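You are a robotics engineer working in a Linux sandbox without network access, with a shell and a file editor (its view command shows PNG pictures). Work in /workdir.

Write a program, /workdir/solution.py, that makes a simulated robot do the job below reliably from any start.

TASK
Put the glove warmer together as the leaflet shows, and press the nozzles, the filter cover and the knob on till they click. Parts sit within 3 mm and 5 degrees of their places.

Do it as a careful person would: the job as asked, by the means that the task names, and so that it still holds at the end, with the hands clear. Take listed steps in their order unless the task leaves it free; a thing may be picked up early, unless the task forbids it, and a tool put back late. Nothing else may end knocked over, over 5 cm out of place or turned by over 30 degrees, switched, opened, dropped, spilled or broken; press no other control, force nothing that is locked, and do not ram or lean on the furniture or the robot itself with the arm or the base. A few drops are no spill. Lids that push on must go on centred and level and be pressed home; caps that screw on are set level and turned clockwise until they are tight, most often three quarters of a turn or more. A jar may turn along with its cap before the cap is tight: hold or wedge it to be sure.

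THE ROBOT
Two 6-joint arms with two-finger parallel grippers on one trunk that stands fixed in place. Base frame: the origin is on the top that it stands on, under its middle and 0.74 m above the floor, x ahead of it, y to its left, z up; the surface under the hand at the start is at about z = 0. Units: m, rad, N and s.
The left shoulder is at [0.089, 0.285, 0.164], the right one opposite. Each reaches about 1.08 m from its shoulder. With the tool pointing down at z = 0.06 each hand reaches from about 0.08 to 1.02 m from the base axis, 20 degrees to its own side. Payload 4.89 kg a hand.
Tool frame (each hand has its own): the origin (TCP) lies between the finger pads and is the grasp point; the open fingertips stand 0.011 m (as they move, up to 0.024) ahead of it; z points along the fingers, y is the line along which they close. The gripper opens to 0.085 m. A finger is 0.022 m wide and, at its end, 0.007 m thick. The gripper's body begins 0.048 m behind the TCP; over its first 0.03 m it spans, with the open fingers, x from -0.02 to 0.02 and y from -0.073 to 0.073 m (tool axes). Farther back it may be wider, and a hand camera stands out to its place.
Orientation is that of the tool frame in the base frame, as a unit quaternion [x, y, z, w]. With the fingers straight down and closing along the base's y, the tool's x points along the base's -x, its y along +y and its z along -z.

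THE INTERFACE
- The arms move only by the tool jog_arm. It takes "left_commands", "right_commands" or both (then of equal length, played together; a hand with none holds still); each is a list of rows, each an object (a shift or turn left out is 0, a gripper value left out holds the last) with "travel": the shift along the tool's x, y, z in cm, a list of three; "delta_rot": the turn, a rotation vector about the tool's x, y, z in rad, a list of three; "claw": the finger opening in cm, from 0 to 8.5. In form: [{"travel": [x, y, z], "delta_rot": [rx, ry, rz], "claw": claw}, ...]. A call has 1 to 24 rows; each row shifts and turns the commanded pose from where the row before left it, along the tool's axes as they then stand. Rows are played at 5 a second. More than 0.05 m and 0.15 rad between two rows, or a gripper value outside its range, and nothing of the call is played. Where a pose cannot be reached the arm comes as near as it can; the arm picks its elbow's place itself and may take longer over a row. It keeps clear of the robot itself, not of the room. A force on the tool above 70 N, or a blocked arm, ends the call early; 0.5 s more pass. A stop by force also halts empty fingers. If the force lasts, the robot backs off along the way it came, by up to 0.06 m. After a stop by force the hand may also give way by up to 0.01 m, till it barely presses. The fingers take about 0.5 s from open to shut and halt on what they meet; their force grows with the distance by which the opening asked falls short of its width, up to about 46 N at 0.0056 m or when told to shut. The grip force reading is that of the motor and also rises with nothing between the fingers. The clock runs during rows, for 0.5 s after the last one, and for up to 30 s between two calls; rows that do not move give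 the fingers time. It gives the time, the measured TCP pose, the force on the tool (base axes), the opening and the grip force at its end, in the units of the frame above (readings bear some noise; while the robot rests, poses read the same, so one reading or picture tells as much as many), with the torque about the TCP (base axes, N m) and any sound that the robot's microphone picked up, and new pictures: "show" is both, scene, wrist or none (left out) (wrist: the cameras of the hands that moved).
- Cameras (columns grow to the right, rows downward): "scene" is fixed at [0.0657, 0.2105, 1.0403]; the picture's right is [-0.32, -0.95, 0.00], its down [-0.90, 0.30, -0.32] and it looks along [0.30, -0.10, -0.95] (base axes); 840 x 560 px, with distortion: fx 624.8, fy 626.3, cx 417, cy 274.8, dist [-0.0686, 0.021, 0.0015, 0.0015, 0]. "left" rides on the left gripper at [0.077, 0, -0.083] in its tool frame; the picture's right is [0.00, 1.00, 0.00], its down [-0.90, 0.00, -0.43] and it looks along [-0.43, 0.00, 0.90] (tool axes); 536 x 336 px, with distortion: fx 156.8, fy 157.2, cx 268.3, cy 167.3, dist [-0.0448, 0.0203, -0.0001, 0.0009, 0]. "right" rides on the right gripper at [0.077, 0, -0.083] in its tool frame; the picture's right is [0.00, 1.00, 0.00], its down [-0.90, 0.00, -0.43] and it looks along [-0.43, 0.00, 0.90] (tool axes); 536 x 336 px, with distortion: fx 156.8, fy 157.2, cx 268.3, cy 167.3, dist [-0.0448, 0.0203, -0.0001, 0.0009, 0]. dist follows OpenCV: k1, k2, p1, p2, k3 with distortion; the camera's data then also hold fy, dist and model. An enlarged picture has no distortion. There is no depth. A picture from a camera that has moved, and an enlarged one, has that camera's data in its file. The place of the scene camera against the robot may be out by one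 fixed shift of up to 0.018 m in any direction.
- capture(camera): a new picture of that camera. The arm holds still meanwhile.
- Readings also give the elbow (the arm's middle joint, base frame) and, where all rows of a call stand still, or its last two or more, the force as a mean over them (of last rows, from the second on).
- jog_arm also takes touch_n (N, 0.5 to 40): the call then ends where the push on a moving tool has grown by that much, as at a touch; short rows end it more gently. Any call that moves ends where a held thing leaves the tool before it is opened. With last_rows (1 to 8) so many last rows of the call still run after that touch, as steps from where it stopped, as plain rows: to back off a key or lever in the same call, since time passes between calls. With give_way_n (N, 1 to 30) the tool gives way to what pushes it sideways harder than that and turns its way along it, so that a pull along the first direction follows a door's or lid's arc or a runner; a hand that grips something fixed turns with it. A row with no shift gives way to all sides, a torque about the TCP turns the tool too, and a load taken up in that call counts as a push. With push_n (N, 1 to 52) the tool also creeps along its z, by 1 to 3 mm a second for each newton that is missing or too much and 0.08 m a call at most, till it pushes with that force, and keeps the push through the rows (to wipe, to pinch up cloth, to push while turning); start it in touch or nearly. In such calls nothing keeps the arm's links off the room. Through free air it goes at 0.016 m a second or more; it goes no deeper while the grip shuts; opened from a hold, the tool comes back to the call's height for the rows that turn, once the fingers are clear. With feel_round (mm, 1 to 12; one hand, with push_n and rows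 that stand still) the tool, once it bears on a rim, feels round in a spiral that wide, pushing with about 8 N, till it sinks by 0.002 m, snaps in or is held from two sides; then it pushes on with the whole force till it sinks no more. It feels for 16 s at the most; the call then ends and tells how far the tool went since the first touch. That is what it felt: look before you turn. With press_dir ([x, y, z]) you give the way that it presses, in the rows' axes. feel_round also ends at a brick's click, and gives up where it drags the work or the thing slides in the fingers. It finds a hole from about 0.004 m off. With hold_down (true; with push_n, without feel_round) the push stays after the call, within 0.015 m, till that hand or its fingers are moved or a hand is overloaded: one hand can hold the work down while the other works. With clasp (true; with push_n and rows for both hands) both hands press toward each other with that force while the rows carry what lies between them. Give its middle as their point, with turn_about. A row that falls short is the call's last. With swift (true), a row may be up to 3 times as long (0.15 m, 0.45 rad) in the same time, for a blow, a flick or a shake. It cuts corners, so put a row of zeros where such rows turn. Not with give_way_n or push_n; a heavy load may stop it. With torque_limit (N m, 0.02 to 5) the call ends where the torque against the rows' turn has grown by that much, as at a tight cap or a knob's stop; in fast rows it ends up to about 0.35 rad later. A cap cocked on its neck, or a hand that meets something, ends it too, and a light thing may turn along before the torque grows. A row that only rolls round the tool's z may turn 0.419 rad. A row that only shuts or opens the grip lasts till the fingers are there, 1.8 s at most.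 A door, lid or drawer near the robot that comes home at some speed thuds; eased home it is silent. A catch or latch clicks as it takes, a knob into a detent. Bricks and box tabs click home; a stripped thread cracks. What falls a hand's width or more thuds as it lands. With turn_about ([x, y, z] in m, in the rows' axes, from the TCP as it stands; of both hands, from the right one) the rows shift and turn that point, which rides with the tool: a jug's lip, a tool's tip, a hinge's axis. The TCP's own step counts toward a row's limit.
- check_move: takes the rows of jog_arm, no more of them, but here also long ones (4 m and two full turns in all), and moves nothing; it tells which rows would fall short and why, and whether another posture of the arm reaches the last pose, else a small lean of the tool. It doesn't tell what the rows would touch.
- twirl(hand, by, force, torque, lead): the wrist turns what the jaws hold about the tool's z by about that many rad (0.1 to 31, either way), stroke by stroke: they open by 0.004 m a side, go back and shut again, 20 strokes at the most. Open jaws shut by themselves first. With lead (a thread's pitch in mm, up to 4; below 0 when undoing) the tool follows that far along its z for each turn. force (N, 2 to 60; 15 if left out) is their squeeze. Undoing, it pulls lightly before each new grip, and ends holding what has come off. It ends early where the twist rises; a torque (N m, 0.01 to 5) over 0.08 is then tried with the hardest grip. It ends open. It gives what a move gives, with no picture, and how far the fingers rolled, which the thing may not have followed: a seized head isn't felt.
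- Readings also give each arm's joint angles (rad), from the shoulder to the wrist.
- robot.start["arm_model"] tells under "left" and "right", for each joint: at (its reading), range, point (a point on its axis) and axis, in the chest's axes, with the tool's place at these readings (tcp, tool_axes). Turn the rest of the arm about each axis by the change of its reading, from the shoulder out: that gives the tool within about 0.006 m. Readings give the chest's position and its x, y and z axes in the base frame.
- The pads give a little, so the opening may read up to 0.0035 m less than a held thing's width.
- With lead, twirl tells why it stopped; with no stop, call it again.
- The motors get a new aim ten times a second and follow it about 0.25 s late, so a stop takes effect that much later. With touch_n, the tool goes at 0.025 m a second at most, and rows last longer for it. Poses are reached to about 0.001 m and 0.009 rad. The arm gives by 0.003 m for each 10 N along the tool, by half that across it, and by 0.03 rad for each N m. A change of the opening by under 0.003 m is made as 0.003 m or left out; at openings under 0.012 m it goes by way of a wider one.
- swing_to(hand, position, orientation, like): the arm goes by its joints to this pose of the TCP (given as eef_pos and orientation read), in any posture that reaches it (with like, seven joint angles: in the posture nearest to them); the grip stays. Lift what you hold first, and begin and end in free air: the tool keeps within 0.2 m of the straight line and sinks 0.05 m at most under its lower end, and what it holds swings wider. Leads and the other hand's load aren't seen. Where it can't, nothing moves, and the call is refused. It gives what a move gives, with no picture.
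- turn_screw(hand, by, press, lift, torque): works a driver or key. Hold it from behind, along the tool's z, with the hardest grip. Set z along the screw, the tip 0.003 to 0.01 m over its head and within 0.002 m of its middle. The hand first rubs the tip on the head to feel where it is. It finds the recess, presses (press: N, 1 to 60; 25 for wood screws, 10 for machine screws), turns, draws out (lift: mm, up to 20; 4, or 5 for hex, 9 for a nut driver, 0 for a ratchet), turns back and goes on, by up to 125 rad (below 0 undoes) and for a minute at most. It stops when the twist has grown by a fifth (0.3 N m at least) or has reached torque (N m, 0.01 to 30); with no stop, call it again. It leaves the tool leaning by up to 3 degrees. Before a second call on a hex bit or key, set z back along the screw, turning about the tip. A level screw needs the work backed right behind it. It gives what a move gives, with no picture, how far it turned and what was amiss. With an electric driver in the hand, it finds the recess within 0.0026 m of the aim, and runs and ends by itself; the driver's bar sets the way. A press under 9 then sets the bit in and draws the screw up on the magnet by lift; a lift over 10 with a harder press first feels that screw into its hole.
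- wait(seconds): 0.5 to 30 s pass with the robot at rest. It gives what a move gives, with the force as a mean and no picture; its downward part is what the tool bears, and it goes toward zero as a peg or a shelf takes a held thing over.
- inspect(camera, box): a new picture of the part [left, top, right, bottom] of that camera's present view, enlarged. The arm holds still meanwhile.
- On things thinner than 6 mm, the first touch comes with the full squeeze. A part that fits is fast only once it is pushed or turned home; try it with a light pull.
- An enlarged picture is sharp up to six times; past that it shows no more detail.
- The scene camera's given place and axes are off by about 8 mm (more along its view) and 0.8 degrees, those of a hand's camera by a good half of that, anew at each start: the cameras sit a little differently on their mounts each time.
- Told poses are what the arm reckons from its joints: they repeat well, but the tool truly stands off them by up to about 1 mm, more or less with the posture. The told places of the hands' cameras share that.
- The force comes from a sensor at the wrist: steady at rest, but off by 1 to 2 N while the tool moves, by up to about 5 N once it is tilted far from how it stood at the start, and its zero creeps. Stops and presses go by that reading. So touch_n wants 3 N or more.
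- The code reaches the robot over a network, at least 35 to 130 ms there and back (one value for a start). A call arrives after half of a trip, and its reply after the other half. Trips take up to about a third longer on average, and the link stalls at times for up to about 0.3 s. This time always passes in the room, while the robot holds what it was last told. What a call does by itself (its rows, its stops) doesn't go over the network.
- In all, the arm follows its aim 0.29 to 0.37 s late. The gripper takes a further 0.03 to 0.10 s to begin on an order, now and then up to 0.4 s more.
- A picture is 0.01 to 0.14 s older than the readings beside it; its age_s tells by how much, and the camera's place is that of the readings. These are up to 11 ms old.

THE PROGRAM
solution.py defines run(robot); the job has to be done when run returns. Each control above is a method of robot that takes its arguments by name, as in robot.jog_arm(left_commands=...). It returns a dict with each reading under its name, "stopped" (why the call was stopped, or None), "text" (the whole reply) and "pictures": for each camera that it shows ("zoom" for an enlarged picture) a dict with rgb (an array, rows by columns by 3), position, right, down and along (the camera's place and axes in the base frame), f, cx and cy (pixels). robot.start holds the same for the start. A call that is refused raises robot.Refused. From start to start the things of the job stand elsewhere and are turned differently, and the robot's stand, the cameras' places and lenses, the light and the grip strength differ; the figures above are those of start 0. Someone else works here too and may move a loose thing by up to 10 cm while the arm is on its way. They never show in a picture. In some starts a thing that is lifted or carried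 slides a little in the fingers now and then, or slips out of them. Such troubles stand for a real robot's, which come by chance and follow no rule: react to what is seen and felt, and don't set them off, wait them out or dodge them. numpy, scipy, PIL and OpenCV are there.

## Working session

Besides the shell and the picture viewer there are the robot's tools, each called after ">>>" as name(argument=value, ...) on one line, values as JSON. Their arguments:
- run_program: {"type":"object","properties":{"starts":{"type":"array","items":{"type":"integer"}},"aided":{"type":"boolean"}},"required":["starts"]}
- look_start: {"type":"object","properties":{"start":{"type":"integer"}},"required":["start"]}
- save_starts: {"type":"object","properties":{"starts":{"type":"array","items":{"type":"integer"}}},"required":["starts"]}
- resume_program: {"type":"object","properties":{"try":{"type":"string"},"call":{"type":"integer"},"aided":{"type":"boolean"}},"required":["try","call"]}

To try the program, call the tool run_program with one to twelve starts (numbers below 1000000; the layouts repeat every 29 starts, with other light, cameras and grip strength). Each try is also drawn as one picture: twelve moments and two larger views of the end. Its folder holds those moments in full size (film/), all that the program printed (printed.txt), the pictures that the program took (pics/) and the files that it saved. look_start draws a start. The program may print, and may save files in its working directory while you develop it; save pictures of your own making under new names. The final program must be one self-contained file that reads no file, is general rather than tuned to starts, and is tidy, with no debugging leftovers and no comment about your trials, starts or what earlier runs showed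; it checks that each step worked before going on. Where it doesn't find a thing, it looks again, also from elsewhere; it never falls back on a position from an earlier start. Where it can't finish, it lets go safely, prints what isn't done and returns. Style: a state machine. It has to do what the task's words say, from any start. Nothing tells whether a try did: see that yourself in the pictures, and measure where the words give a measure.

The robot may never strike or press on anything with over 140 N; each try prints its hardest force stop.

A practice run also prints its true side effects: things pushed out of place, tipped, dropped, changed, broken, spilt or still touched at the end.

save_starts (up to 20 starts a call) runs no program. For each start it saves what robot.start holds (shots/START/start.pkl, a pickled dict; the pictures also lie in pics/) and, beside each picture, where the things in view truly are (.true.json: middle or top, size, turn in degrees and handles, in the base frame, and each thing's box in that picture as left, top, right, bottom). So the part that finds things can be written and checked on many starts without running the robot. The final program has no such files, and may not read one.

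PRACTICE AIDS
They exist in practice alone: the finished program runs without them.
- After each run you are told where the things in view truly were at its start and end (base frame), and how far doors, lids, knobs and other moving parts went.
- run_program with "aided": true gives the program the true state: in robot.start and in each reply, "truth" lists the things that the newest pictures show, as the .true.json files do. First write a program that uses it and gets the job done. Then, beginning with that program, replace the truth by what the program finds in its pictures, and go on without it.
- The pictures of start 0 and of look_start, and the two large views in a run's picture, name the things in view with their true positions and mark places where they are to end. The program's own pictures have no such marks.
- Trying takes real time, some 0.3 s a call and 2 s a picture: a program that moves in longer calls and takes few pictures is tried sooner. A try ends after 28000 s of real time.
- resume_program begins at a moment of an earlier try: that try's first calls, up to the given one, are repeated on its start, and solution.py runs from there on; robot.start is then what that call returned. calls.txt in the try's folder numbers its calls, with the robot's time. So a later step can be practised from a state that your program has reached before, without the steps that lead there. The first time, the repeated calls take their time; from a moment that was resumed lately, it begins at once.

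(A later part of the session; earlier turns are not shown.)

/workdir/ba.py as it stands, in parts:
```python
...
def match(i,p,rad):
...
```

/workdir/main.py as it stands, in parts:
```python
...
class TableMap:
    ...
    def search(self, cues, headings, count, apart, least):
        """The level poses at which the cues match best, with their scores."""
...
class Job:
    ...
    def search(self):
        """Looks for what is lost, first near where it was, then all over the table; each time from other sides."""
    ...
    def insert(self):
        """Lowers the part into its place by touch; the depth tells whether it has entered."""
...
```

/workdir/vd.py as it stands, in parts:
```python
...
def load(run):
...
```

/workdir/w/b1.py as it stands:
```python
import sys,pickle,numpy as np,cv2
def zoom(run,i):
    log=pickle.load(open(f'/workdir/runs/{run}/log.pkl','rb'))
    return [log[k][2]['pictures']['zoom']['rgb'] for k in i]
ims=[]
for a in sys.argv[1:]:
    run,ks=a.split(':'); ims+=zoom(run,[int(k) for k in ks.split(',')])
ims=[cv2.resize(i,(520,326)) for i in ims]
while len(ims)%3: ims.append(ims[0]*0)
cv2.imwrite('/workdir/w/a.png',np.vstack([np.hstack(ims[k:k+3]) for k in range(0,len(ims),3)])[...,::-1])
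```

```bash
cd /workdir && cat > w/c8.py <<'E'
import sys; sys.path.insert(0,'/workdir')
import re,glob,pickle,collections,numpy as np
G=collections.defaultdict(list); peaks=collections.defaultdict(list); offs=collections.defaultdict(list); tops=[]
for d in sorted(sum((glob.glob('runs/'+a) for a in sys.argv[1:]),[])):
    S={s['call']:s for s in pickle.load(open(d+'/snaps.pkl','rb'))}; best={}; kind=None
    for l in open(d+'/log.txt'):
        m=re.match(r'\s+#(\d+) (base\(1\)|[a-z ]+?) sup ([\d.]+) sight ([\d.]+)',l)
        if m and int(m[1]) in S:
            c=S[int(m[1])]['caller']; key=(int(m[1]),m[2],c[-1] if c[-1]!='locate' else c[-2]); best[key]=max(best.get(key,(0,0)),(float(m[3]),float(m[4])))
        m=re.search(r'== ([a-z ]+?) (left|right)',l)
        if m: kind=m[1]
        m=re.search(r'peak \[(.*?)\].* (True|False)',l)
        if m: peaks[kind].append((eval(m[1])[2],m[2],d[5:]))
        m=re.match(r'insert .* off (\S+) (\S+) (\S+) rot .*-> (\w+)',l)
        if m: offs[kind].append((round(np.hypot(float(m[1]),float(m[2])),1),float(m[3]),d[5:]))
        if l.startswith('press_top'): tops.append((d[5:],kind))
    for (call,name,caller),v in best.items():
        if caller in('approach','verify','locate_held','locate_place','is_still_there','still'): G[caller,name].append((*v,d[5:].replace('start',''),call))
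for k,v in sorted(G.items()):
    if k==('approach','base(1)'): continue
    print(k,len(v),sorted(v)[:3],'min sight',min(x[1] for x in v))
for k,v in peaks.items(): print(k,'peak',max(v),'unclicked',sum(x[1]=='False' for x in v),len(v))
for k,v in offs.items(): print(k,'off',max(v),'z',min(x[1] for x in v),max(x[1] for x in v))
print(tops)
E
python3 w/c8.py '029*' '03*'
```

```text
('approach', 'air filter') 28 [(0.9, 1.0, '030_67', 63), (0.96, 1.0, '029_73', 64), (0.96, 1.0, '031_86', 64)] min sight 1.0
('approach', 'drip tray') 41 [(0.62, 1.0, '029_70', 170), (0.75, 0.78, '031_69', 160), (0.79, 0.72, '029_73', 168)] min sight 0.72
('approach', 'filter cover') 28 [(0.92, 1.0, '029_54', 96), (0.93, 1.0, '030_58', 97), (0.93, 1.0, '031_58', 92)] min sight 1.0
('approach', 'long tube') 84 [(0.0, 1.0, '030_69', 464), (0.47, 0.48, '030_58', 257), (0.5, 0.8, '030_58', 259)] min sight 0.28
('approach', 'orange nozzle') 63 [(0.65, 1.0, '029_68', 123), (0.85, 1.0, '030_79', 343), (0.85, 1.0, '031_83', 357)] min sight 0.54
('approach', 'short tube') 64 [(0.83, 0.27, '030_79', 341), (0.89, 1.0, '029_68', 243), (0.91, 1.0, '029_74', 273)] min sight 0.27
('approach', 'teal nozzle') 65 [(0.64, 1.0, '030_69', 660), (0.7, 1.0, '030_77', 419), (0.7, 1.0, '031_83', 466)] min sight 0.68
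('approach', 'timer knob') 31 [(0.84, 1.0, '030_80', 129), (0.85, 1.0, '031_89', 126), (0.86, 1.0, '031_82', 127)] min sight 1.0
('is_still_there', 'air filter') 18 [(0.83, 1.0, '030_58', 66), (0.83, 1.0, '031_58', 66), (0.83, 1.0, '031_87', 68)] min sight 1.0
('is_still_there', 'drip tray') 18 [(0.73, 1.0, '031_58', 188), (0.75, 1.0, '030_69', 169), (0.77, 1.0, '030_77', 194)] min sight 0.78
('is_still_there', 'filter cover') 18 [(0.92, 1.0, '030_58', 103), (0.92, 1.0, '031_58', 96), (0.92, 1.0, '031_87', 101)] min sight 1.0
('is_still_there', 'long tube') 40 [(0.56, 0.55, '030_58', 278), (0.78, 1.0, '031_84', 202), (0.78, 1.0, '031_84', 234)] min sight 0.55
('is_still_there', 'orange nozzle') 39 [(0.92, 0.92, '031_69', 344), (0.92, 1.0, '031_85', 398), (0.93, 1.0, '030_80', 442)] min sight 0.82
('is_still_there', 'short tube') 37 [(0.82, 1.0, '030_58', 420), (0.84, 1.0, '031_58', 285), (0.85, 1.0, '030_80', 288)] min sight 1.0
('is_still_there', 'teal nozzle') 41 [(0.53, 1.0, '030_69', 664), (0.6, 1.0, '031_83', 471), (0.62, 1.0, '030_64', 434)] min sight 0.64
('is_still_there', 'timer knob') 18 [(0.87, 1.0, '031_86', 132), (0.88, 1.0, '030_79', 136), (0.89, 1.0, '030_64', 129)] min sight 1.0
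('locate_held', 'air filter') 28 [(0.78, 0.78, '031_86', 76), (0.89, 0.75, '031_87', 76), (0.9, 0.81, '030_67', 76)] min sight 0.72
('locate_held', 'drip tray') 34 [(0.0, 0.96, '029_55', 202), (0.32, 0.51, '029_55', 196), (0.36, 0.47, '029_55', 188)] min sight 0.43
('locate_held', 'filter cover') 28 [(0.94, 0.9, '030_80', 107), (0.95, 0.89, '030_77', 108), (0.95, 0.9, '029_72', 105)] min sight 0.88
('locate_held', 'long tube') 62 [(0.65, 0.78, '031_88', 257), (0.66, 0.84, '030_69', 519), (0.7, 0.78, '031_58', 230)] min sight 0.3
('locate_held', 'orange nozzle') 60 [(0.88, 0.57, '031_84', 377), (0.91, 0.56, '029_72', 365), (0.92, 0.5, '029_57', 368)] min sight 0.29
('locate_held', 'short tube') 57 [(0.57, 0.8, '031_88', 358), (0.58, 0.83, '030_58', 461), (0.65, 0.85, '029_72', 294)] min sight 0.7
('locate_held', 'teal nozzle') 61 [(0.62, 0.65, '031_83', 479), (0.67, 0.65, '031_82', 457), (0.68, 0.56, '030_77', 431)] min sight 0.56
('locate_held', 'timer knob') 28 [(0.86, 0.68, '029_72', 136), (0.86, 0.69, '031_69', 140), (0.87, 0.65, '031_87', 141)] min sight 0.64
('locate_place', 'base(1)') 234 [(0, 0, '030_58', 341), (0, 0, '030_58', 349), (0, 0, '030_58', 357)] min sight 0
('locate_place', 'long tube') 59 [(0.16, 0.83, '030_69', 395), (0.9, 1.0, '030_79', 388), (0.92, 0.93, '031_69', 385)] min sight 0.83
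('locate_place', 'short tube') 58 [(0.84, 1.0, '031_83', 477), (0.89, 1.0, '029_72', 437), (0.91, 1.0, '030_64', 440)] min sight 0.91
('verify', 'air filter') 28 [(0.82, 1.0, '029_76', 83), (0.88, 1.0, '029_57', 100), (0.88, 1.0, '030_64', 85)] min sight 1.0
('verify', 'drip tray') 30 [(0.25, 1.0, '029_55', 211), (0.26, 1.0, '029_55', 208), (0.85, 1.0, '030_64', 188)] min sight 0.72
('verify', 'filter cover') 28 [(0.98, 1.0, '031_83', 152), (0.99, 1.0, '029_54', 120), (0.99, 1.0, '029_70', 119)] min sight 1.0
('verify', 'long tube') 60 [(0.64, 1.0, '030_58', 290), (0.64, 1.0, '031_58', 243), (0.66, 1.0, '030_58', 250)] min sight 0.87
('verify', 'orange nozzle') 58 [(0.76, 1.0, '031_87', 395), (0.78, 1.0, '030_77', 376), (0.8, 1.0, '030_64', 352)] min sight 1.0
('verify', 'short tube') 57 [(0.71, 1.0, '029_72', 307), (0.72, 1.0, '030_58', 474), (0.73, 1.0, '031_88', 371)] min sight 1.0
('verify', 'teal nozzle') 59 [(0.73, 1.0, '030_69', 724), (0.81, 1.0, '031_83', 495), (0.84, 1.0, '030_64', 460)] min sight 1.0
('verify', 'timer knob') 36 [(0.95, 1.0, '031_83', 187), (0.97, 1.0, '029_70', 153), (0.97, 1.0, '030_58', 161)] min sight 1.0
air filter peak (25.0, 'False', '031_start69') unclicked 28 28
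filter cover peak (29.4, 'True', '031_start83') unclicked 0 28
timer knob peak (38.3, 'True', '030_start77') unclicked 8 36
drip tray peak (24.6, 'False', '031_start84') unclicked 28 28
long tube peak (16.8, 'False', '029_start53') unclicked 57 57
short tube peak (22.1, 'False', '029_start54') unclicked 56 56
orange nozzle peak (31.9, 'True', '030_start79') unclicked 0 56
teal nozzle peak (32.7, 'True', '031_start84') unclicked 0 56
air filter off (np.float64(0.8), -0.1, '029_start76') z -0.2 2.5
filter cover off (np.float64(0.8), 1.2, '030_start69') z 1.1 3.1
timer knob off (np.float64(0.6), 1.5, '029_start72') z 1.0 1.5
drip tray off (np.float64(0.9), 0.3, '029_start72') z -0.4 1.4
long tube off (np.float64(1.0), -0.1, '029_start73') z -0.4 3.9
short tube off (np.float64(1.0), -0.3, '031_start88') z -1.1 0.4
orange nozzle off (np.float64(0.9), 8.0, '029_start70') z 6.4 11.1
teal nozzle off (np.float64(1.0), 7.7, '031_start84') z 2.6 9.6
[('029_start54', 'timer knob'), ('029_start76', 'timer knob'), ('030_start67', 'timer knob'), ('030_start77', 'timer knob'), ('030_start80', 'timer knob'), ('031_start82', 'timer knob'), ('031_start87', 'timer knob'), ('031_start88', 'timer knob')]
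```

```bash
cd /workdir && grep -n "drip tray" -B1 -A1 runs/029_start55/log.txt | sed -n 1,200p | grep -v '#1[0-9] \|#[2-6][0-9] ' | cut -c1-170 | tail -70; python3 w/b1.py 029_start55:178,188,196,202,208,211
```

```text
47-    #170 base(1) sup 0.95 sight 0.42 moved 0.8 -1.0 yaw -83.24 | err 0.5 -0.2 yaw -83.0
48:    #172 drip tray sup 0.30 sight 0.46 moved 0.6 -0.3 -0.0 tilt 0.4 | err -4.8 57.2 -0.6 tilt 0
49:    #172 drip tray sup 0.39 sight 0.49 moved -1.6 -0.8 -4.9 tilt 2.4 | err -5.5 59.3 -5.4 tilt 0
50:    #172 drip tray sup 0.36 sight 0.47 moved -1.4 -0.9 -3.1 tilt 6.4 | err -5.6 59.1 -3.7 tilt 0
51:    #172 drip tray sup 0.39 sight 0.47 moved 0.7 -0.7 -4.6 tilt 3.3 | err -5.1 57.1 -5.2 tilt 0
52:    #172 drip tray sup 0.15 sight 0.78 moved 0.7 1.3 -18.9 tilt 5.2 | err -3.1 57.2 -19.5 tilt 0
53:    #172 drip tray sup 0.14 sight 1.00 moved -4.5 -0.2 -29.4 tilt 0.3 | err -5.2 62.3 -29.9 tilt 0
54:    #172 drip tray sup 0.19 sight 0.65 moved -0.0 -0.1 -1.7 tilt 0.8 | err -4.6 57.8 -2.3 tilt 0
55:align: the drip tray can't be made out between the fingers
56-recover [173-174] t=282.8 cpu 0.0 
--
58-    #178 base(1) sup 0.96 sight 0.42 moved -0.1 -0.2 yaw -83.20 | err 0.4 -0.4 yaw -83.0
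59:    #180 drip tray sup 0.31 sight 0.47 moved 0.4 -0.3 0.0 tilt 0.4 | err -5.2 57.4 -0.2 tilt 0
60:    #180 drip tray sup 0.26 sight 0.44 moved 0.4 -0.3 0.3 tilt 0.7 | err -5.2 57.5 0.1 tilt 0
61:    #180 drip tray sup 0.28 sight 0.46 moved -0.2 -0.3 0.4 tilt 1.3 | err -5.2 58.0 0.2 tilt 0
62:    #180 drip tray sup 0.39 sight 0.47 moved 2.0 -0.8 -4.6 tilt 3.7 | err -5.5 55.8 -4.8 tilt 0
63:    #180 drip tray sup 0.17 sight 0.82 moved -0.0 1.1 -19.3 tilt 4.7 | err -3.9 58.0 -19.5 tilt 0
64:    #180 drip tray sup 0.14 sight 1.00 moved -2.4 -0.6 -31.2 tilt 2.9 | err -5.9 60.1 -31.4 tilt 0
65:    #180 drip tray sup 0.22 sight 0.65 moved -7.1 -0.1 -1.1 tilt 1.4 | err -5.9 64.9 -1.3 tilt 0
66:align: the drip tray can't be made out between the fingers
67-recover [181-182] t=290.9 cpu 0.0 
--
69-    #186 base(1) sup 0.95 sight 0.42 moved 0.0 -0.0 yaw -83.18 | err 0.4 -0.4 yaw -83.0
70:    #188 drip tray sup 0.29 sight 0.44 moved 0.7 -0.3 -0.0 tilt 0.5 | err -6.1 57.4 -0.2 tilt 0
71:    #188 drip tray sup 0.34 sight 0.50 moved -0.2 -1.2 -4.3 tilt 3.4 | err -7.1 58.1 -4.5 tilt 0
72:    #188 drip tray sup 0.36 sight 0.47 moved -1.3 -0.9 -3.1 tilt 6.1 | err -7.0 59.3 -3.3 tilt 0
73:    #188 drip tray sup 0.36 sight 0.46 moved 3.3 -0.7 -4.1 tilt 3.7 | err -6.2 54.7 -4.3 tilt 0
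74:    #188 drip tray sup 0.22 sight 0.81 moved 1.1 1.3 -18.5 tilt 5.7 | err -4.5 57.1 -18.8 tilt 0
75:    #188 drip tray sup 0.16 sight 1.00 moved -2.1 -0.5 -30.5 tilt 1.8 | err -6.8 60.0 -30.7 tilt 0
76:    #188 drip tray sup 0.24 sight 0.65 moved -7.0 0.0 -1.1 tilt 1.6 | err -6.8 65.0 -1.4 tilt 0
77:align: the drip tray can't be made out between the fingers
78-recover [189-190] t=298.9 cpu 0.0 
--
80-    #194 base(1) sup 0.96 sight 0.42 moved 0.1 0.1 yaw -83.18 | err 0.5 -0.3 yaw -83.0
81:    #196 drip tray sup 0.29 sight 0.46 moved 0.9 -0.5 -0.0 tilt 0.4 | err -4.8 57.1 0.2 tilt 0
82:    #196 drip tray sup 0.29 sight 0.44 moved 0.9 -0.6 -0.7 tilt 2.1 | err -4.9 57.0 -0.5 tilt 0
83:    #196 drip tray sup 0.26 sight 0.44 moved 0.6 -0.5 -0.4 tilt 1.8 | err -4.9 57.4 -0.2 tilt 0
84:    #196 drip tray sup 0.32 sight 0.51 moved 0.3 -0.6 -6.6 tilt 8.2 | err -5.0 57.6 -6.4 tilt 0
85:    #196 drip tray sup 0.15 sight 0.72 moved 3.4 0.8 -18.4 tilt 7.2 | err -3.2 54.7 -18.2 tilt 0
86:    #196 drip tray sup 0.14 sight 1.00 moved -2.1 -1.1 -30.1 tilt 0.2 | err -5.8 59.9 -29.9 tilt 0
87:    #196 drip tray sup 0.16 sight 0.64 moved -11.8 0.4 3.8 tilt 0.1 | err -5.4 69.8 4.0 tilt 0
88:align: the drip tray can't be made out between the fingers
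89-recover [197-198] t=307.1 cpu 0.0 
--
91-divert [199-198] t=307.1 cpu 0.0 
92:    #202 drip tray sup 0.00 sight 0.44 moved 0.0 0.0 0.0 tilt 0.2 | err 57.6 -1.6 -19.7 tilt 23
93:    #202 drip tray sup 0.00 sight 0.44 moved 0.0 0.0 0.0 tilt 0.2 | err 57.6 -1.6 -19.7 tilt 23
94:    #202 drip tray sup 0.00 sight 0.44 moved 0.0 0.0 0.0 tilt 0.2 | err 57.6 -1.6 -19.7 tilt 23
95:    #202 drip tray sup 0.00 sight 0.72 moved 0.0 0.0 -10.0 tilt 0.2 | err 57.6 -1.7 -29.7 tilt 23
96:    #202 drip tray sup 0.00 sight 0.85 moved 0.0 0.0 -18.0 tilt 0.2 | err 57.6 -1.7 -37.7 tilt 23
97:    #202 drip tray sup 0.00 sight 0.96 moved 0.0 -0.0 -26.0 tilt 0.2 | err 57.5 -1.7 -45.7 tilt 23
98:    #202 drip tray sup 0.00 sight 0.38 moved -0.0 -0.0 10.0 tilt 0.2 | err 57.6 -1.6 -9.7 tilt 23
99-set_down [203-204] t=320.7 cpu 0.0 off 0.3 -0.5 -0.8 rot -0.0 -0.1 0.1 F [1.3 0.5 1.5] -> RELEASE
100:    #208 drip tray sup 0.26 sight 1.00 moved -0.6 -2.1 0.0 tilt 0.0 | err 59.4 0.9 -0.0 tilt 0
101:    #211 drip tray sup 0.25 sight 1.00 moved -0.7 -2.2 0.0 tilt 0.0 | err 59.3 0.8 -0.0 tilt 0
102:verify: the drip tray isn't where it was put
103-recover [213-214] t=332.3 cpu 0.0 
--
105-search [215-226] t=349.4 cpu 1.1 
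106:plan [227-226] t=349.4 cpu 0.4 == drip tray right cost 1.7 lean 10 pick -178 at [ 0.399 -0.144  0.   ] 
107-    #231 base(1) sup 1.00 sight 0.22 moved 0.4 1.1 yaw -83.88 | err 0.9 0.8 yaw -83.0
108:    #233 drip tray sup 0.94 sight 0.92 moved 0.6 1.6 0.0 tilt 0.0 | err -0.6 1.0 0.0 tilt 0
109-grasp [234-238] t=373.2 cpu 0.0 gap 0.05
110-    #242 base(1) sup 0.93 sight 0.42 moved -0.0 0.6 yaw -83.28 | err 0.5 0.2 yaw -83.0
111:    #244 drip tray sup 0.94 sight 0.67 moved 0.4 -0.2 -0.2 tilt 0.8 | err -0.4 0.1 0.0 tilt 0
112-    #249 base(1) sup 0.95 sight 0.42 moved 0.0 0.3 yaw -83.35 | err 0.5 0.5 yaw -83.0
--
115-press [250-255] t=395.8 cpu 0.0 off 0.5 0.8 -0.2 rot -0.3 0.1 -0.1 F [-0.   0.3  2.2] -> RELEASE
116:    #259 drip tray sup 0.87 sight 1.00 moved 1.0 1.1 0.0 tilt 0.0 | err 0.7 0.1 -0.0 tilt 0
117-plan [260-259] t=399.9 cpu 0.2 == long tube left cost 0.3 lean 0 pick -140 at [0.419 0.384 0.006] 
```

>>> run_program(starts=[83,90,91,92,93,94,95,96,97,98,99], aided=true)

```text
start 83: the program ran to its end; ended at 677 s after 476 calls; force stops 0; side effects: none; picture: runs/032_start83/film.png
truly, at the start (base frame, m): warmer base middle [0.245, 0.146, 0.04], turned -99.0 degrees; short tube middle [0.232, 0.361, 0.056], turned -82.0 degrees; long tube middle [0.428, 0.389, 0.083], turned -82.0 degrees; long tube middle [0.363, 0.38, 0.083], turned -82.0 degrees; short tube middle [0.297, 0.371, 0.056], turned -82.0 degrees; air filter middle [0.197, 0.513, 0.014], turned -92.0 degrees; drip tray middle [0.454, 0.038, 0.01], turned -66.0 degrees; nozzle middle [0.109, -0.153, 0.024], turned -104.0 degrees; nozzle middle [0.218, -0.092, 0.03], turned -73.0 degrees; nozzle middle [0.402, -0.119, 0.03], turned -99.0 degrees; nozzle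 middle [0.413, -0.054, 0.024], turned -93.0 degrees; filter cover middle [0.378, 0.491, 0.01], turned -74.0 degrees; timer knob middle [0.294, -0.227, 0.01], turned -75.0 degrees; leaflet middle [0.619, 0.117, 0.133], turned -89.0 degrees; tube holder middle [0.33, 0.375, 0.011], turned -82.0 degrees
truly, at the end (base frame, m): warmer base middle [0.245, 0.146, 0.04], turned -99.0 degrees; short tube middle [0.303, 0.249, 0.105], turned -60.0 degrees; long tube middle [0.279, 0.103, 0.132], turned -132.0 degrees; long tube middle [0.292, 0.177, 0.132], turned -131.0 degrees; short tube middle [0.268, 0.03, 0.105], turned -153.0 degrees; drip tray middle [0.207, 0.144, 0.065], turned -99.0 degrees; nozzle middle [0.268, 0.03, 0.164], turned -153.0 degrees; nozzle middle [0.291, 0.177, 0.225], turned -33.0 degrees; nozzle middle [0.279, 0.102, 0.226], turned -67.0 degrees; nozzle middle [0.303, 0.249, 0.164], turned -63.0 degrees; filter cover middle [0.225, 0.25, 0.079], turned -134.0 degrees; timer knob middle [0.192, 0.045, 0.067], turned -24.0 degrees
The glove warmer is put together.

start 90: the program ran to its end; ended at 655 s after 466 calls; force stops 0; side effects: none; picture: runs/032_start90/film.png
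truly, at the start (base frame, m): warmer base middle [0.239, 0.141, 0.04], turned -104.0 degrees; short tube middle [0.219, 0.365, 0.056], turned -87.0 degrees; long tube middle [0.417, 0.375, 0.083], turned -87.0 degrees; long tube middle [0.351, 0.372, 0.083], turned -87.0 degrees; short tube middle [0.285, 0.369, 0.056], turned -87.0 degrees; air filter middle [0.215, 0.467, 0.014], turned -70.0 degrees; drip tray middle [0.416, 0.001, 0.01], turned -81.0 degrees; nozzle middle [0.362, -0.131, 0.024], turned -96.0 degrees; nozzle middle [0.241, -0.088, 0.03], turned -79.0 degrees; nozzle middle [0.424, -0.124, 0.03], turned -73.0 degrees; nozzle middle [0.299, -0.109, 0.024], turned -95.0 degrees; filter cover middle [0.336, 0.509, 0.01], turned -95.0 degrees; timer knob middle [0.461, -0.194, 0.01], turned -129.0 degrees; leaflet middle [0.594, 0.167, 0.133], turned -91.0 degrees; tube holder middle [0.318, 0.37, 0.011], turned -87.0 degrees; leaflet middle [0.851, 0.15, 0.133], turned 90.0 degrees
truly, at the end (base frame, m): warmer base middle [0.239, 0.141, 0.04], turned -104.0 degrees; short tube middle [0.305, 0.239, 0.105], turned -51.0 degrees; long tube middle [0.27, 0.095, 0.132], turned -142.0 degrees; long tube middle [0.288, 0.168, 0.132], turned -130.0 degrees; short tube middle [0.253, 0.023, 0.105], turned -162.0 degrees; drip tray middle [0.202, 0.142, 0.065], turned -104.0 degrees; nozzle middle [0.253, 0.023, 0.164], turned -100.0 degrees; nozzle middle [0.288, 0.168, 0.225], turned -53.0 degrees; nozzle middle [0.27, 0.095, 0.225], turned -38.0 degrees; nozzle middle [0.305, 0.239, 0.164], turned -49.0 degrees; filter cover middle [0.228, 0.247, 0.079], turned -149.0 degrees; timer knob middle [0.179, 0.045, 0.067], turned -84.0 degrees; leaflet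 middle [0.594, 0.167, 0.133], turned -91.0 degrees
The glove warmer is put together.

start 91: the program ran to its end; ended at 724 s after 493 calls; force stops 0; side effects: none; picture: runs/032_start91/film.png
truly, at the start (base frame, m): warmer base middle [0.261, 0.149, 0.04], turned -79.0 degrees; short tube middle [0.215, 0.386, 0.056], turned -94.0 degrees; long tube middle [0.413, 0.371, 0.083], turned -94.0 degrees; long tube middle [0.347, 0.376, 0.083], turned -94.0 degrees; short tube middle [0.281, 0.381, 0.056], turned -94.0 degrees; air filter middle [0.232, 0.515, 0.014], turned -91.0 degrees; drip tray middle [0.419, -0.068, 0.01], turned -92.0 degrees; nozzle middle [0.312, -0.141, 0.03], turned -90.0 degrees; nozzle middle [0.291, -0.072, 0.024], turned -77.0 degrees; filter cover middle [0.37, 0.519, 0.01], turned -68.0 degrees; timer knob middle [0.484, -0.132, 0.01], turned -111.0 degrees; leaflet middle [0.569, 0.142, 0.133], turned -89.0 degrees; leaflet middle [0.851, 0.15, 0.133], turned 90.0 degrees
truly, at the end (base frame, m): warmer base middle [0.261, 0.149, 0.04], turned -79.0 degrees; short tube middle [0.282, 0.266, 0.105], turned -29.0 degrees; long tube middle [0.309, 0.12, 0.132], turned -138.0 degrees; long tube middle [0.295, 0.193, 0.132], turned -134.0 degrees; short tube middle [0.323, 0.047, 0.105], turned -152.0 degrees; drip tray middle [0.227, 0.134, 0.065], turned -79.0 degrees; nozzle middle [0.323, 0.048, 0.164], turned -92.0 degrees; nozzle middle [0.309, 0.12, 0.225], turned -61.0 degrees; nozzle middle [0.295, 0.193, 0.225], turned -59.0 degrees; nozzle middle [0.282, 0.266, 0.165], turned -16.0 degrees; filter cover middle [0.208, 0.241, 0.079], turned -138.0 degrees; timer knob middle [0.246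, 0.036, 0.067], turned -60.0 degrees
grasp: the drip tray isn't between the open fingers
approach: the drip tray has been moved
The glove warmer is put together.

start 92: the program ran to its end; ended at 761 s after 528 calls; force stops 0; side effects: none; picture: runs/032_start92/film.png
truly, at the start (base frame, m): warmer base middle [0.276, 0.152, 0.04], turned -88.0 degrees; short tube middle [0.176, 0.38, 0.056], turned -87.0 degrees; long tube middle [0.374, 0.389, 0.083], turned -87.0 degrees; long tube middle [0.308, 0.386, 0.083], turned -87.0 degrees; short tube middle [0.242, 0.383, 0.056], turned -87.0 degrees; air filter middle [0.204, 0.513, 0.014], turned -69.0 degrees; drip tray middle [0.433, 0.029, 0.01], turned -102.0 degrees; nozzle middle [0.253, -0.147, 0.024], turned -121.0 degrees; nozzle middle [0.124, 0.029, 0.03], turned -70.0 degrees; nozzle middle [0.205, -0.075, 0.03], turned -92.0 degrees; nozzle middle [0.315, -0.081, 0.024], turned -68.0 degrees; filter cover middle [0.343, 0.489, 0.01], turned -109.0 degrees; timer knob middle [0.326, -0.198, 0.01], turned -120.0 degrees; leaflet middle [0.598, 0.177, 0.133], turned -89.0 degrees; leaflet middle [0.851, 0.15, 0.133], turned 90.0 degrees
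truly, at the end (base frame, m): warmer base middle [0.276, 0.152, 0.04], turned -88.0 degrees; short tube middle [0.313, 0.264, 0.105], turned -35.0 degrees; long tube middle [0.319, 0.116, 0.132], turned -135.0 degrees; long tube middle [0.316, 0.19, 0.132], turned -135.0 degrees; short tube middle [0.322, 0.042, 0.105], turned -144.0 degrees; drip tray middle [0.24, 0.142, 0.065], turned -87.0 degrees; nozzle middle [0.313, 0.264, 0.164], turned -68.0 degrees; nozzle middle [0.319, 0.116, 0.225], turned -57.0 degrees; nozzle middle [0.316, 0.19, 0.225], turned -50.0 degrees; nozzle middle [0.322, 0.042, 0.164], turned -55.0 degrees; filter cover middle [0.236, 0.25, 0.079], turned 174.0 degrees; timer knob middle [0.244, 0.042, 0.067], turned -77.0 degrees; leaflet middle [0.598, 0.177, 0.133], turned -89.0 degrees
grasp: the drip tray isn't between the open fingers
approach: the drip tray has been moved
The glove warmer is put together.

start 93: the program ran to its end; ended at 630 s after 452 calls; force stops 0; side effects: none; picture: runs/032_start93/film.png
truly, at the start (base frame, m): warmer base middle [0.272, 0.158, 0.04], turned -79.0 degrees; short tube middle [0.201, 0.38, 0.056], turned -87.0 degrees; long tube middle [0.398, 0.39, 0.083], turned -87.0 degrees; long tube middle [0.332, 0.387, 0.083], turned -87.0 degrees; short tube middle [0.266, 0.384, 0.056], turned -87.0 degrees; air filter middle [0.181, 0.504, 0.014], turned -57.0 degrees; drip tray middle [0.422, -0.048, 0.01], turned -89.0 degrees; nozzle middle [0.125, -0.149, 0.024], turned -95.0 degrees; nozzle middle [0.218, -0.076, 0.03], turned -85.0 degrees; nozzle middle [0.342, -0.166, 0.03], turned -64.0 degrees; nozzle middle [0.321, -0.093, 0.024], turned -74.0 degrees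; filter cover middle [0.404, 0.506, 0.01], turned -96.0 degrees; timer knob middle [0.323, -0.257, 0.01], turned -82.0 degrees; leaflet middle [0.607, 0.111, 0.133], turned -87.0 degrees; leaflet middle [0.851, 0.15, 0.133], turned 90.0 degrees; tube holder middle [0.299, 0.385, 0.011], turned -87.0 degrees
truly, at the end (base frame, m): warmer base middle [0.272, 0.158, 0.04], turned -79.0 degrees; short tube middle [0.292, 0.275, 0.105], turned -38.0 degrees; long tube middle [0.32, 0.129, 0.132], turned -136.0 degrees; long tube middle [0.306, 0.202, 0.132], turned -127.0 degrees; short tube middle [0.335, 0.057, 0.105], turned -126.0 degrees; drip tray middle [0.239, 0.142, 0.065], turned -79.0 degrees; nozzle middle [0.335, 0.057, 0.164], turned -115.0 degrees; nozzle middle [0.306, 0.202, 0.225], turned -45.0 degrees; nozzle middle [0.32, 0.13, 0.225], turned -42.0 degrees; nozzle middle [0.292, 0.275, 0.164], turned -23.0 degrees; filter cover middle [0.218, 0.249, 0.079], turned -155.0 degrees; timer knob middle [0.258, 0.045, 0.067], turned -80.0 degrees
The glove warmer is put together.

start 94: the program ran to its end; ended at 736 s after 491 calls; force stops 0; side effects: none; picture: runs/032_start94/film.png
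truly, at the start (base frame, m): warmer base middle [0.325, 0.162, 0.04], turned -91.0 degrees; short tube middle [0.21, 0.37, 0.056], turned -84.0 degrees; long tube middle [0.407, 0.39, 0.083], turned -84.0 degrees; long tube middle [0.342, 0.383, 0.083], turned -84.0 degrees; short tube middle [0.276, 0.376, 0.056], turned -84.0 degrees; air filter middle [0.244, 0.501, 0.014], turned -70.0 degrees; drip tray middle [0.409, -0.088, 0.01], turned -90.0 degrees; nozzle middle [0.22, -0.169, 0.024], turned -127.0 degrees; nozzle middle [0.233, -0.091, 0.03], turned -108.0 degrees; nozzle middle [0.326, -0.193, 0.03], turned -90.0 degrees; nozzle middle [0.305, -0.045, 0.024], turned -74.0 degrees; filter cover middle [0.352, 0.475, 0.01], turned -88.0 degrees; timer knob middle [0.392, -0.237, 0.01], turned -58.0 degrees; leaflet middle [0.59, 0.168, 0.133], turned -97.0 degrees; tube holder middle [0.309, 0.38, 0.011], turned -84.0 degrees; leaflet middle [0.851, 0.15, 0.133], turned 90.0 degrees
truly, at the end (base frame, m): warmer base middle [0.325, 0.162, 0.04], turned -91.0 degrees; short tube middle [0.368, 0.273, 0.105], turned -15.0 degrees; long tube middle [0.366, 0.125, 0.132], turned -125.0 degrees; long tube middle [0.367, 0.199, 0.132], turned -124.0 degrees; short tube middle [0.366, 0.05, 0.105], turned -146.0 degrees; air filter middle [0.291, 0.261, 0.069], turned -170.0 degrees; drip tray middle [0.289, 0.155, 0.065], turned -90.0 degrees; nozzle middle [0.366, 0.05, 0.164], turned -118.0 degrees; nozzle middle [0.367, 0.199, 0.225], turned -98.0 degrees; nozzle middle [0.366, 0.125, 0.225], turned -61.0 degrees; nozzle middle [0.368, 0.273, 0.164], turned -74.0 degrees; filter cover middle [0.291, 0.262, 0.079], turned -19.0 degrees; timer knob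 middle [0.289, 0.054, 0.067], turned 16.0 degrees; leaflet middle [0.59, 0.168, 0.133], turned -97.0 degrees
The glove warmer is put together.

start 95: the program ran to its end; ended at 692 s after 477 calls; force stops 0; side effects: none; picture: runs/032_start95/film.png
truly, at the start (base frame, m): warmer base middle [0.245, 0.153, 0.04], turned -79.0 degrees; short tube middle [0.24, 0.374, 0.056], turned -85.0 degrees; long tube middle [0.437, 0.391, 0.083], turned -85.0 degrees; long tube middle [0.371, 0.386, 0.083], turned -85.0 degrees; short tube middle [0.305, 0.38, 0.056], turned -85.0 degrees; air filter middle [0.27, 0.519, 0.014], turned -61.0 degrees; drip tray middle [0.429, -0.075, 0.01], turned -88.0 degrees; nozzle middle [0.146, -0.169, 0.024], turned -97.0 degrees; nozzle middle [0.322, -0.162, 0.03], turned -114.0 degrees; nozzle middle [0.306, -0.089, 0.024], turned -55.0 degrees; filter cover middle [0.426, 0.496, 0.01], turned -77.0 degrees; timer knob middle [0.53, -0.15, 0.01], turned -100.0 degrees; leaflet middle [0.613, 0.122, 0.133], turned -93.0 degrees; leaflet middle [0.851, 0.15, 0.133], turned 90.0 degrees; tube holder middle [0.338, 0.383, 0.011], turned -85.0 degrees; clamp bar middle [1.015, 0.45, 0.012], turned 90.0 degrees
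truly, at the end (base frame, m): warmer base middle [0.245, 0.153, 0.04], turned -79.0 degrees; short tube middle [0.266, 0.269, 0.105], turned -54.0 degrees; long tube middle [0.293, 0.124, 0.132], turned -135.0 degrees; long tube middle [0.279, 0.197, 0.132], turned -130.0 degrees; short tube middle [0.306, 0.052, 0.105], turned -147.0 degrees; drip tray middle [0.211, 0.139, 0.065], turned -79.0 degrees; nozzle middle [0.306, 0.052, 0.164], turned -126.0 degrees; nozzle middle [0.278, 0.197, 0.225], turned -21.0 degrees; nozzle middle [0.292, 0.124, 0.225], turned -93.0 degrees; nozzle middle [0.266, 0.269, 0.164], turned -4.0 degrees; filter cover middle [0.192, 0.245, 0.079], turned -136.0 degrees; timer knob middle [0.23, 0.04, 0.067], turned -49.0 degrees
insert: the drip tray doesn't go in
The glove warmer is put together.

start 96: the program ran to its end; ended at 709 s after 517 calls; force stops 0; side effects: none; picture: runs/032_start96/film.png
truly, at the start (base frame, m): warmer base middle [0.322, 0.155, 0.04], turned -95.0 degrees; short tube middle [0.206, 0.378, 0.056], turned -88.0 degrees; long tube middle [0.404, 0.386, 0.083], turned -88.0 degrees; long tube middle [0.338, 0.383, 0.083], turned -88.0 degrees; short tube middle [0.272, 0.381, 0.056], turned -88.0 degrees; air filter middle [0.223, 0.509, 0.014], turned -118.0 degrees; drip tray middle [0.416, -0.096, 0.01], turned -80.0 degrees; nozzle middle [0.273, -0.201, 0.024], turned -58.0 degrees; nozzle middle [0.248, -0.085, 0.03], turned -97.0 degrees; nozzle middle [0.346, -0.048, 0.024], turned -85.0 degrees; filter cover middle [0.434, 0.483, 0.01], turned -106.0 degrees; timer knob middle [0.363, -0.228, 0.01], turned -64.0 degrees; leaflet middle [0.576, 0.055, 0.133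], turned -93.0 degrees; leaflet middle [0.851, 0.15, 0.133], turned 90.0 degrees; tube holder middle [0.305, 0.382, 0.011], turned -88.0 degrees
truly, at the end (base frame, m): warmer base middle [0.322, 0.155, 0.04], turned -95.0 degrees; short tube middle [0.373, 0.262, 0.105], turned 108.0 degrees; long tube middle [0.36, 0.115, 0.132], turned -132.0 degrees; long tube middle [0.366, 0.188, 0.132], turned -132.0 degrees; short tube middle [0.354, 0.041, 0.105], turned -143.0 degrees; drip tray middle [0.285, 0.15, 0.065], turned -94.0 degrees; nozzle middle [0.354, 0.041, 0.165], turned -43.0 degrees; nozzle middle [0.366, 0.188, 0.225], turned -26.0 degrees; nozzle middle [0.36, 0.116, 0.225], turned -72.0 degrees; nozzle middle [0.373, 0.262, 0.164], turned -109.0 degrees; filter cover middle [0.295, 0.258, 0.079], turned -140.0 degrees; timer knob middle [0.277, 0.05, 0.067], turned -22.0 degrees
insert: the drip tray doesn't go in
The glove warmer is put together.

start 97: the program ran to its end; ended at 706 s after 481 calls; force stops 0; side effects: none; picture: runs/032_start97/film.png
truly, at the start (base frame, m): warmer base middle [0.283, 0.126, 0.04], turned -90.0 degrees; short tube middle [0.204, 0.335, 0.056], turned -81.0 degrees; long tube middle [0.399, 0.367, 0.083], turned -81.0 degrees; long tube middle [0.334, 0.356, 0.083], turned -81.0 degrees; short tube middle [0.269, 0.346, 0.056], turned -81.0 degrees; air filter middle [0.226, 0.469, 0.014], turned -75.0 degrees; drip tray middle [0.412, -0.07, 0.01], turned -79.0 degrees; nozzle middle [0.113, -0.101, 0.024], turned -53.0 degrees; nozzle middle [0.107, 0.006, 0.03], turned -74.0 degrees; nozzle middle [0.315, -0.193, 0.03], turned -91.0 degrees; nozzle middle [0.332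, -0.086, 0.024], turned -110.0 degrees; filter cover middle [0.458, 0.494, 0.01], turned -65.0 degrees; timer knob middle [0.416, -0.174, 0.01], turned -113.0 degrees; leaflet middle [0.578, 0.212, 0.133], turned -95.0 degrees; leaflet middle [0.851, 0.15, 0.133], turned 90.0 degrees; tube holder middle [0.302, 0.351, 0.011], turned -81.0 degrees
truly, at the end (base frame, m): warmer base middle [0.283, 0.126, 0.04], turned -90.0 degrees; short tube middle [0.326, 0.237, 0.105], turned -19.0 degrees; long tube middle [0.324, 0.089, 0.132], turned -122.0 degrees; long tube middle [0.324, 0.163, 0.132], turned -120.0 degrees; short tube middle [0.324, 0.016, 0.105], turned -131.0 degrees; drip tray middle [0.247, 0.118, 0.065], turned -90.0 degrees; nozzle middle [0.326, 0.237, 0.164], turned -53.0 degrees; nozzle middle [0.324, 0.088, 0.225], turned -94.0 degrees; nozzle middle [0.325, 0.163, 0.225], turned -65.0 degrees; nozzle middle [0.324, 0.016, 0.164], turned -101.0 degrees; filter cover middle [0.248, 0.226, 0.079], turned -115.0 degrees; timer knob middle [0.247, 0.018, 0.067], turned -69.0 degrees; leaflet middle [0.578, 0.212, 0.133], turned -95.0 degrees
The glove warmer is put together.

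start 98: the program ran to its end; ended at 675 s after 482 calls; force stops 0; side effects: none; picture: runs/032_start98/film.png
truly, at the start (base frame, m): warmer base middle [0.276, 0.123, 0.04], turned -88.0 degrees; short tube middle [0.259, 0.359, 0.056], turned -82.0 degrees; long tube middle [0.455, 0.385, 0.083], turned -82.0 degrees; long tube middle [0.39, 0.376, 0.083], turned -82.0 degrees; short tube middle [0.324, 0.367, 0.056], turned -82.0 degrees; air filter middle [0.297, 0.483, 0.014], turned -58.0 degrees; drip tray middle [0.43, -0.075, 0.01], turned -95.0 degrees; nozzle middle [0.234, -0.161, 0.024], turned -85.0 degrees; nozzle middle [0.153, 0.04, 0.03], turned -95.0 degrees; nozzle middle [0.238, -0.073, 0.03], turned -102.0 degrees; nozzle middle [0.41, 0.064, 0.024], turned -70.0 degrees; filter cover middle [0.422, 0.498, 0.01], turned -122.0 degrees; timer knob middle [0.41, -0.196, 0.01], turned -93.0 degrees; leaflet middle [0.599, 0.046, 0.133], turned -96.0 degrees; leaflet middle [0.851, 0.15, 0.133], turned 90.0 degrees; tube holder middle [0.357, 0.372, 0.011], turned -82.0 degrees
truly, at the end (base frame, m): warmer base middle [0.276, 0.123, 0.04], turned -88.0 degrees; short tube middle [0.313, 0.235, 0.105], turned -30.0 degrees; long tube middle [0.318, 0.087, 0.132], turned -131.0 degrees; long tube middle [0.316, 0.161, 0.132], turned -131.0 degrees; short tube middle [0.32, 0.014, 0.105], turned -141.0 degrees; drip tray middle [0.24, 0.114, 0.065], turned -88.0 degrees; nozzle middle [0.32, 0.013, 0.164], turned -74.0 degrees; nozzle middle [0.318, 0.087, 0.225], turned -114.0 degrees; nozzle middle [0.316, 0.161, 0.225], turned -69.0 degrees; nozzle middle [0.313, 0.235, 0.165], turned -59.0 degrees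; filter cover middle [0.236, 0.221, 0.079], turned -179.0 degrees; timer knob middle [0.244, 0.014, 0.067], turned -61.0 degrees
The glove warmer is put together.

start 99: the program ran to its end; ended at 708 s after 488 calls; force stops 0; side effects: none; picture: runs/032_start99/film.png
truly, at the start (base frame, m): warmer base middle [0.269, 0.145, 0.04], turned -88.0 degrees; short tube middle [0.21, 0.36, 0.056], turned -90.0 degrees; long tube middle [0.408, 0.359, 0.083], turned -90.0 degrees; long tube middle [0.342, 0.359, 0.083], turned -90.0 degrees; short tube middle [0.276, 0.36, 0.056], turned -90.0 degrees; air filter middle [0.33, 0.49, 0.014], turned -92.0 degrees; drip tray middle [0.432, -0.012, 0.01], turned -78.0 degrees; nozzle middle [0.22, -0.149, 0.024], turned -105.0 degrees; nozzle middle [0.198, -0.061, 0.03], turned -78.0 degrees; nozzle middle [0.406, -0.12, 0.03], turned -77.0 degrees; nozzle middle [0.339, -0.096, 0.024], turned -71.0 degrees; filter cover middle [0.406, 0.503, 0.01], turned -104.0 degrees; timer knob middle [0.392, -0.225, 0.01], turned -80.0 degrees; leaflet middle [0.595, 0.224, 0.133], turned -89.0 degrees; tube holder middle [0.309, 0.359, 0.011], turned -90.0 degrees; leaflet middle [0.851, 0.15, 0.133], turned 90.0 degrees
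truly, at the end (base frame, m): warmer base middle [0.269, 0.145, 0.04], turned -88.0 degrees; short tube middle [0.307, 0.257, 0.105], turned -17.0 degrees; long tube middle [0.312, 0.11, 0.132], turned -138.0 degrees; long tube middle [0.309, 0.183, 0.132], turned -128.0 degrees; short tube middle [0.314, 0.036, 0.105], turned -147.0 degrees; air filter middle [0.231, 0.243, 0.069], turned -179.0 degrees; drip tray middle [0.233, 0.137, 0.065], turned -88.0 degrees; nozzle middle [0.314, 0.036, 0.165], turned -93.0 degrees; nozzle middle [0.309, 0.183, 0.225], turned -36.0 degrees; nozzle middle [0.312, 0.11, 0.225], turned -56.0 degrees; nozzle middle [0.307, 0.257, 0.165], turned -18.0 degrees; filter cover middle [0.23, 0.244, 0.079], turned -162.0 degrees; timer knob middle [0.237, 0.036, 0.067], turned -34.0 degrees; leaflet middle [0.595, 0.224, 0.133], turned -89.0 degrees
approach: the orange nozzle has been moved
The glove warmer is put together.
```

```bash
cd /workdir && for s in 95 96; do echo "#### $s"; awk '/== drip tray/{f=1} /== long tube/{f=0} f' runs/032_start$s/log.txt | cut -c1-160; done; cat w/a4.py
```

```text
#### 95
plan [162-161] t=251.7 cpu 0.4 == drip tray left cost 1.3 lean 10 pick 92 at [ 0.428 -0.075  0.   ] 
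    #167 base(1) sup 1.00 sight 0.24 moved 0.4 -1.1 yaw -79.39 | err -0.1 -0.4 yaw -79.0
    #169 drip tray sup 0.92 sight 1.00 moved 2.8 -0.3 0.0 tilt 0.0 | err 1.7 0.1 0.0 tilt 0
    STILL?
    #173 drip tray sup 0.84 sight 0.79 moved 0.0 -0.3 0.0 tilt 0.0 | err 1.8 -0.2 0.0 tilt 0
grasp [170-175] t=277.5 cpu 0.1 gap 0.05
    #179 base(1) sup 0.81 sight 0.42 moved 1.0 -0.3 yaw -79.19 | err 0.4 0.4 yaw -79.0
    #181 drip tray sup 0.97 sight 0.50 moved 0.2 0.7 -0.0 tilt 0.1 | err -0.1 -0.5 -0.0 tilt 0
insert: the drip tray doesn't go in
recover [186-187] t=293.4 cpu 0.0 
plan [188-187] t=293.4 cpu 0.0 
    #191 base(1) sup 0.82 sight 0.42 moved 0.2 0.1 yaw -79.14 | err 0.6 0.5 yaw -79.0
    #193 drip tray sup 0.97 sight 0.50 moved -0.1 -0.0 -0.0 tilt 0.3 | err 0.3 -0.6 -0.1 tilt 0
    #198 base(1) sup 0.90 sight 0.42 moved -0.1 0.1 yaw -79.17 | err 0.6 0.6 yaw -79.0
insert [194-198] t=305.0 cpu 0.1 off 0.1 0.2 -0.3 rot -0.2 0.1 0.3 F [ 0.7 -0.5  1.6] -> PRESS
    peak [-2.6, 1.3, 21.8] at 0.1 -0.3 -0.2 end 0.1 -0.3 -0.2 4 False
press [199-202] t=310.3 cpu 0.0 off 0.2 -0.2 -0.4 rot -0.3 0.2 0.3 F [ 0.2 -0.   1.7] -> RELEASE
    #206 drip tray sup 0.90 sight 1.00 moved 0.1 0.3 0.0 tilt 0.0 | err -0.1 -0.0 -0.0 tilt 0
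#### 96
plan [178-177] t=258.9 cpu 0.4 == drip tray left cost 1.4 lean 0 pick 98 at [ 0.415 -0.097  0.   ] 
    #183 base(1) sup 0.00 sight 0.02 moved 0.0 0.0 yaw -94.69 | err 0.2 -0.4 yaw -95.0
    #185 drip tray sup 0.94 sight 1.00 moved 1.5 1.4 0.0 tilt 0.0 | err 0.8 0.5 0.0 tilt 0
    STILL?
    #189 drip tray sup 0.75 sight 1.00 moved -0.0 -1.3 0.0 tilt 0.0 | err 0.8 -0.8 0.0 tilt 0
grasp [186-191] t=283.5 cpu 0.1 gap 0.05
    #195 base(1) sup 0.78 sight 0.43 moved 0.4 0.9 yaw -94.64 | err 0.7 0.5 yaw -95.0
    #197 drip tray sup 0.95 sight 0.76 moved 0.7 1.0 -0.0 tilt 0.4 | err 1.0 -0.4 -0.4 tilt 0
insert: the drip tray doesn't go in
recover [202-203] t=297.4 cpu 0.0 
plan [204-203] t=297.4 cpu 0.0 
    #207 base(1) sup 0.78 sight 0.43 moved 0.1 -0.3 yaw -94.58 | err 0.7 0.3 yaw -95.0
    #209 drip tray sup 0.89 sight 0.76 moved 0.4 0.1 0.0 tilt 0.4 | err 0.3 -0.9 -1.0 tilt 0
    #209 drip tray sup 0.89 sight 0.76 moved 0.4 0.1 0.2 tilt 0.7 | err 0.3 -0.9 -0.9 tilt 0
    #209 drip tray sup 0.89 sight 0.76 moved 0.4 0.1 0.2 tilt 0.7 | err 0.3 -0.9 -0.8 tilt 0
    #209 drip tray sup 0.89 sight 0.76 moved 0.4 0.1 0.0 tilt 1.1 | err 0.3 -0.9 -1.0 tilt 0
    #209 drip tray sup 0.89 sight 0.76 moved 0.4 0.1 0.1 tilt 0.8 | err 0.3 -0.9 -0.9 tilt 0
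    #209 drip tray sup 0.89 sight 0.76 moved 0.5 0.1 0.1 tilt 0.8 | err 0.3 -1.0 -0.9 tilt 0
    #209 drip tray sup 0.89 sight 0.76 moved 0.3 0.0 0.2 tilt 0.7 | err 0.2 -0.8 -0.8 tilt 0
    #233 base(1) sup 0.78 sight 0.39 moved 0.2 0.1 yaw -94.66 | err 0.9 0.4 yaw -95.0
insert [210-233] t=332.4 cpu 0.2 off 0.2 -0.4 -0.4 rot 0.2 0.2 0.4 F [0.2 0.5 0.6] -> PRESS
    peak [-4.7, 1.9, 22.3] at 0.3 -0.6 -0.7 end 0.3 -0.6 -0.7 5 False
press [234-238] t=338.4 cpu 0.0 off 0.6 -0.8 -1.1 rot 0.2 0.2 0.4 F [0.5 0.4 0.6] -> RELEASE
    #242 drip tray sup 0.83 sight 1.00 moved 0.7 1.5 0.0 tilt 0.0 | err 1.1 0.4 -0.0 tilt 0
import sys; sys.path.insert(0,'/workdir')
from sn import *
R=Run(sys.argv[1]); last={}
for i,(n,kw,r) in enumerate(R.log):
    if int(sys.argv[2])<=i<=int(sys.argv[3]):
      for t in r.get('truth') or []:
        if r.get('pictures') and re.search(sys.argv[4],t['name']): 
            s=f"{t['name']} {t['centre']} tilt {t['tilt']} yaw {t['yaw']} {t.get('foot_top_z')}"
            if s not in last: print(i,s); last[s]=1
```

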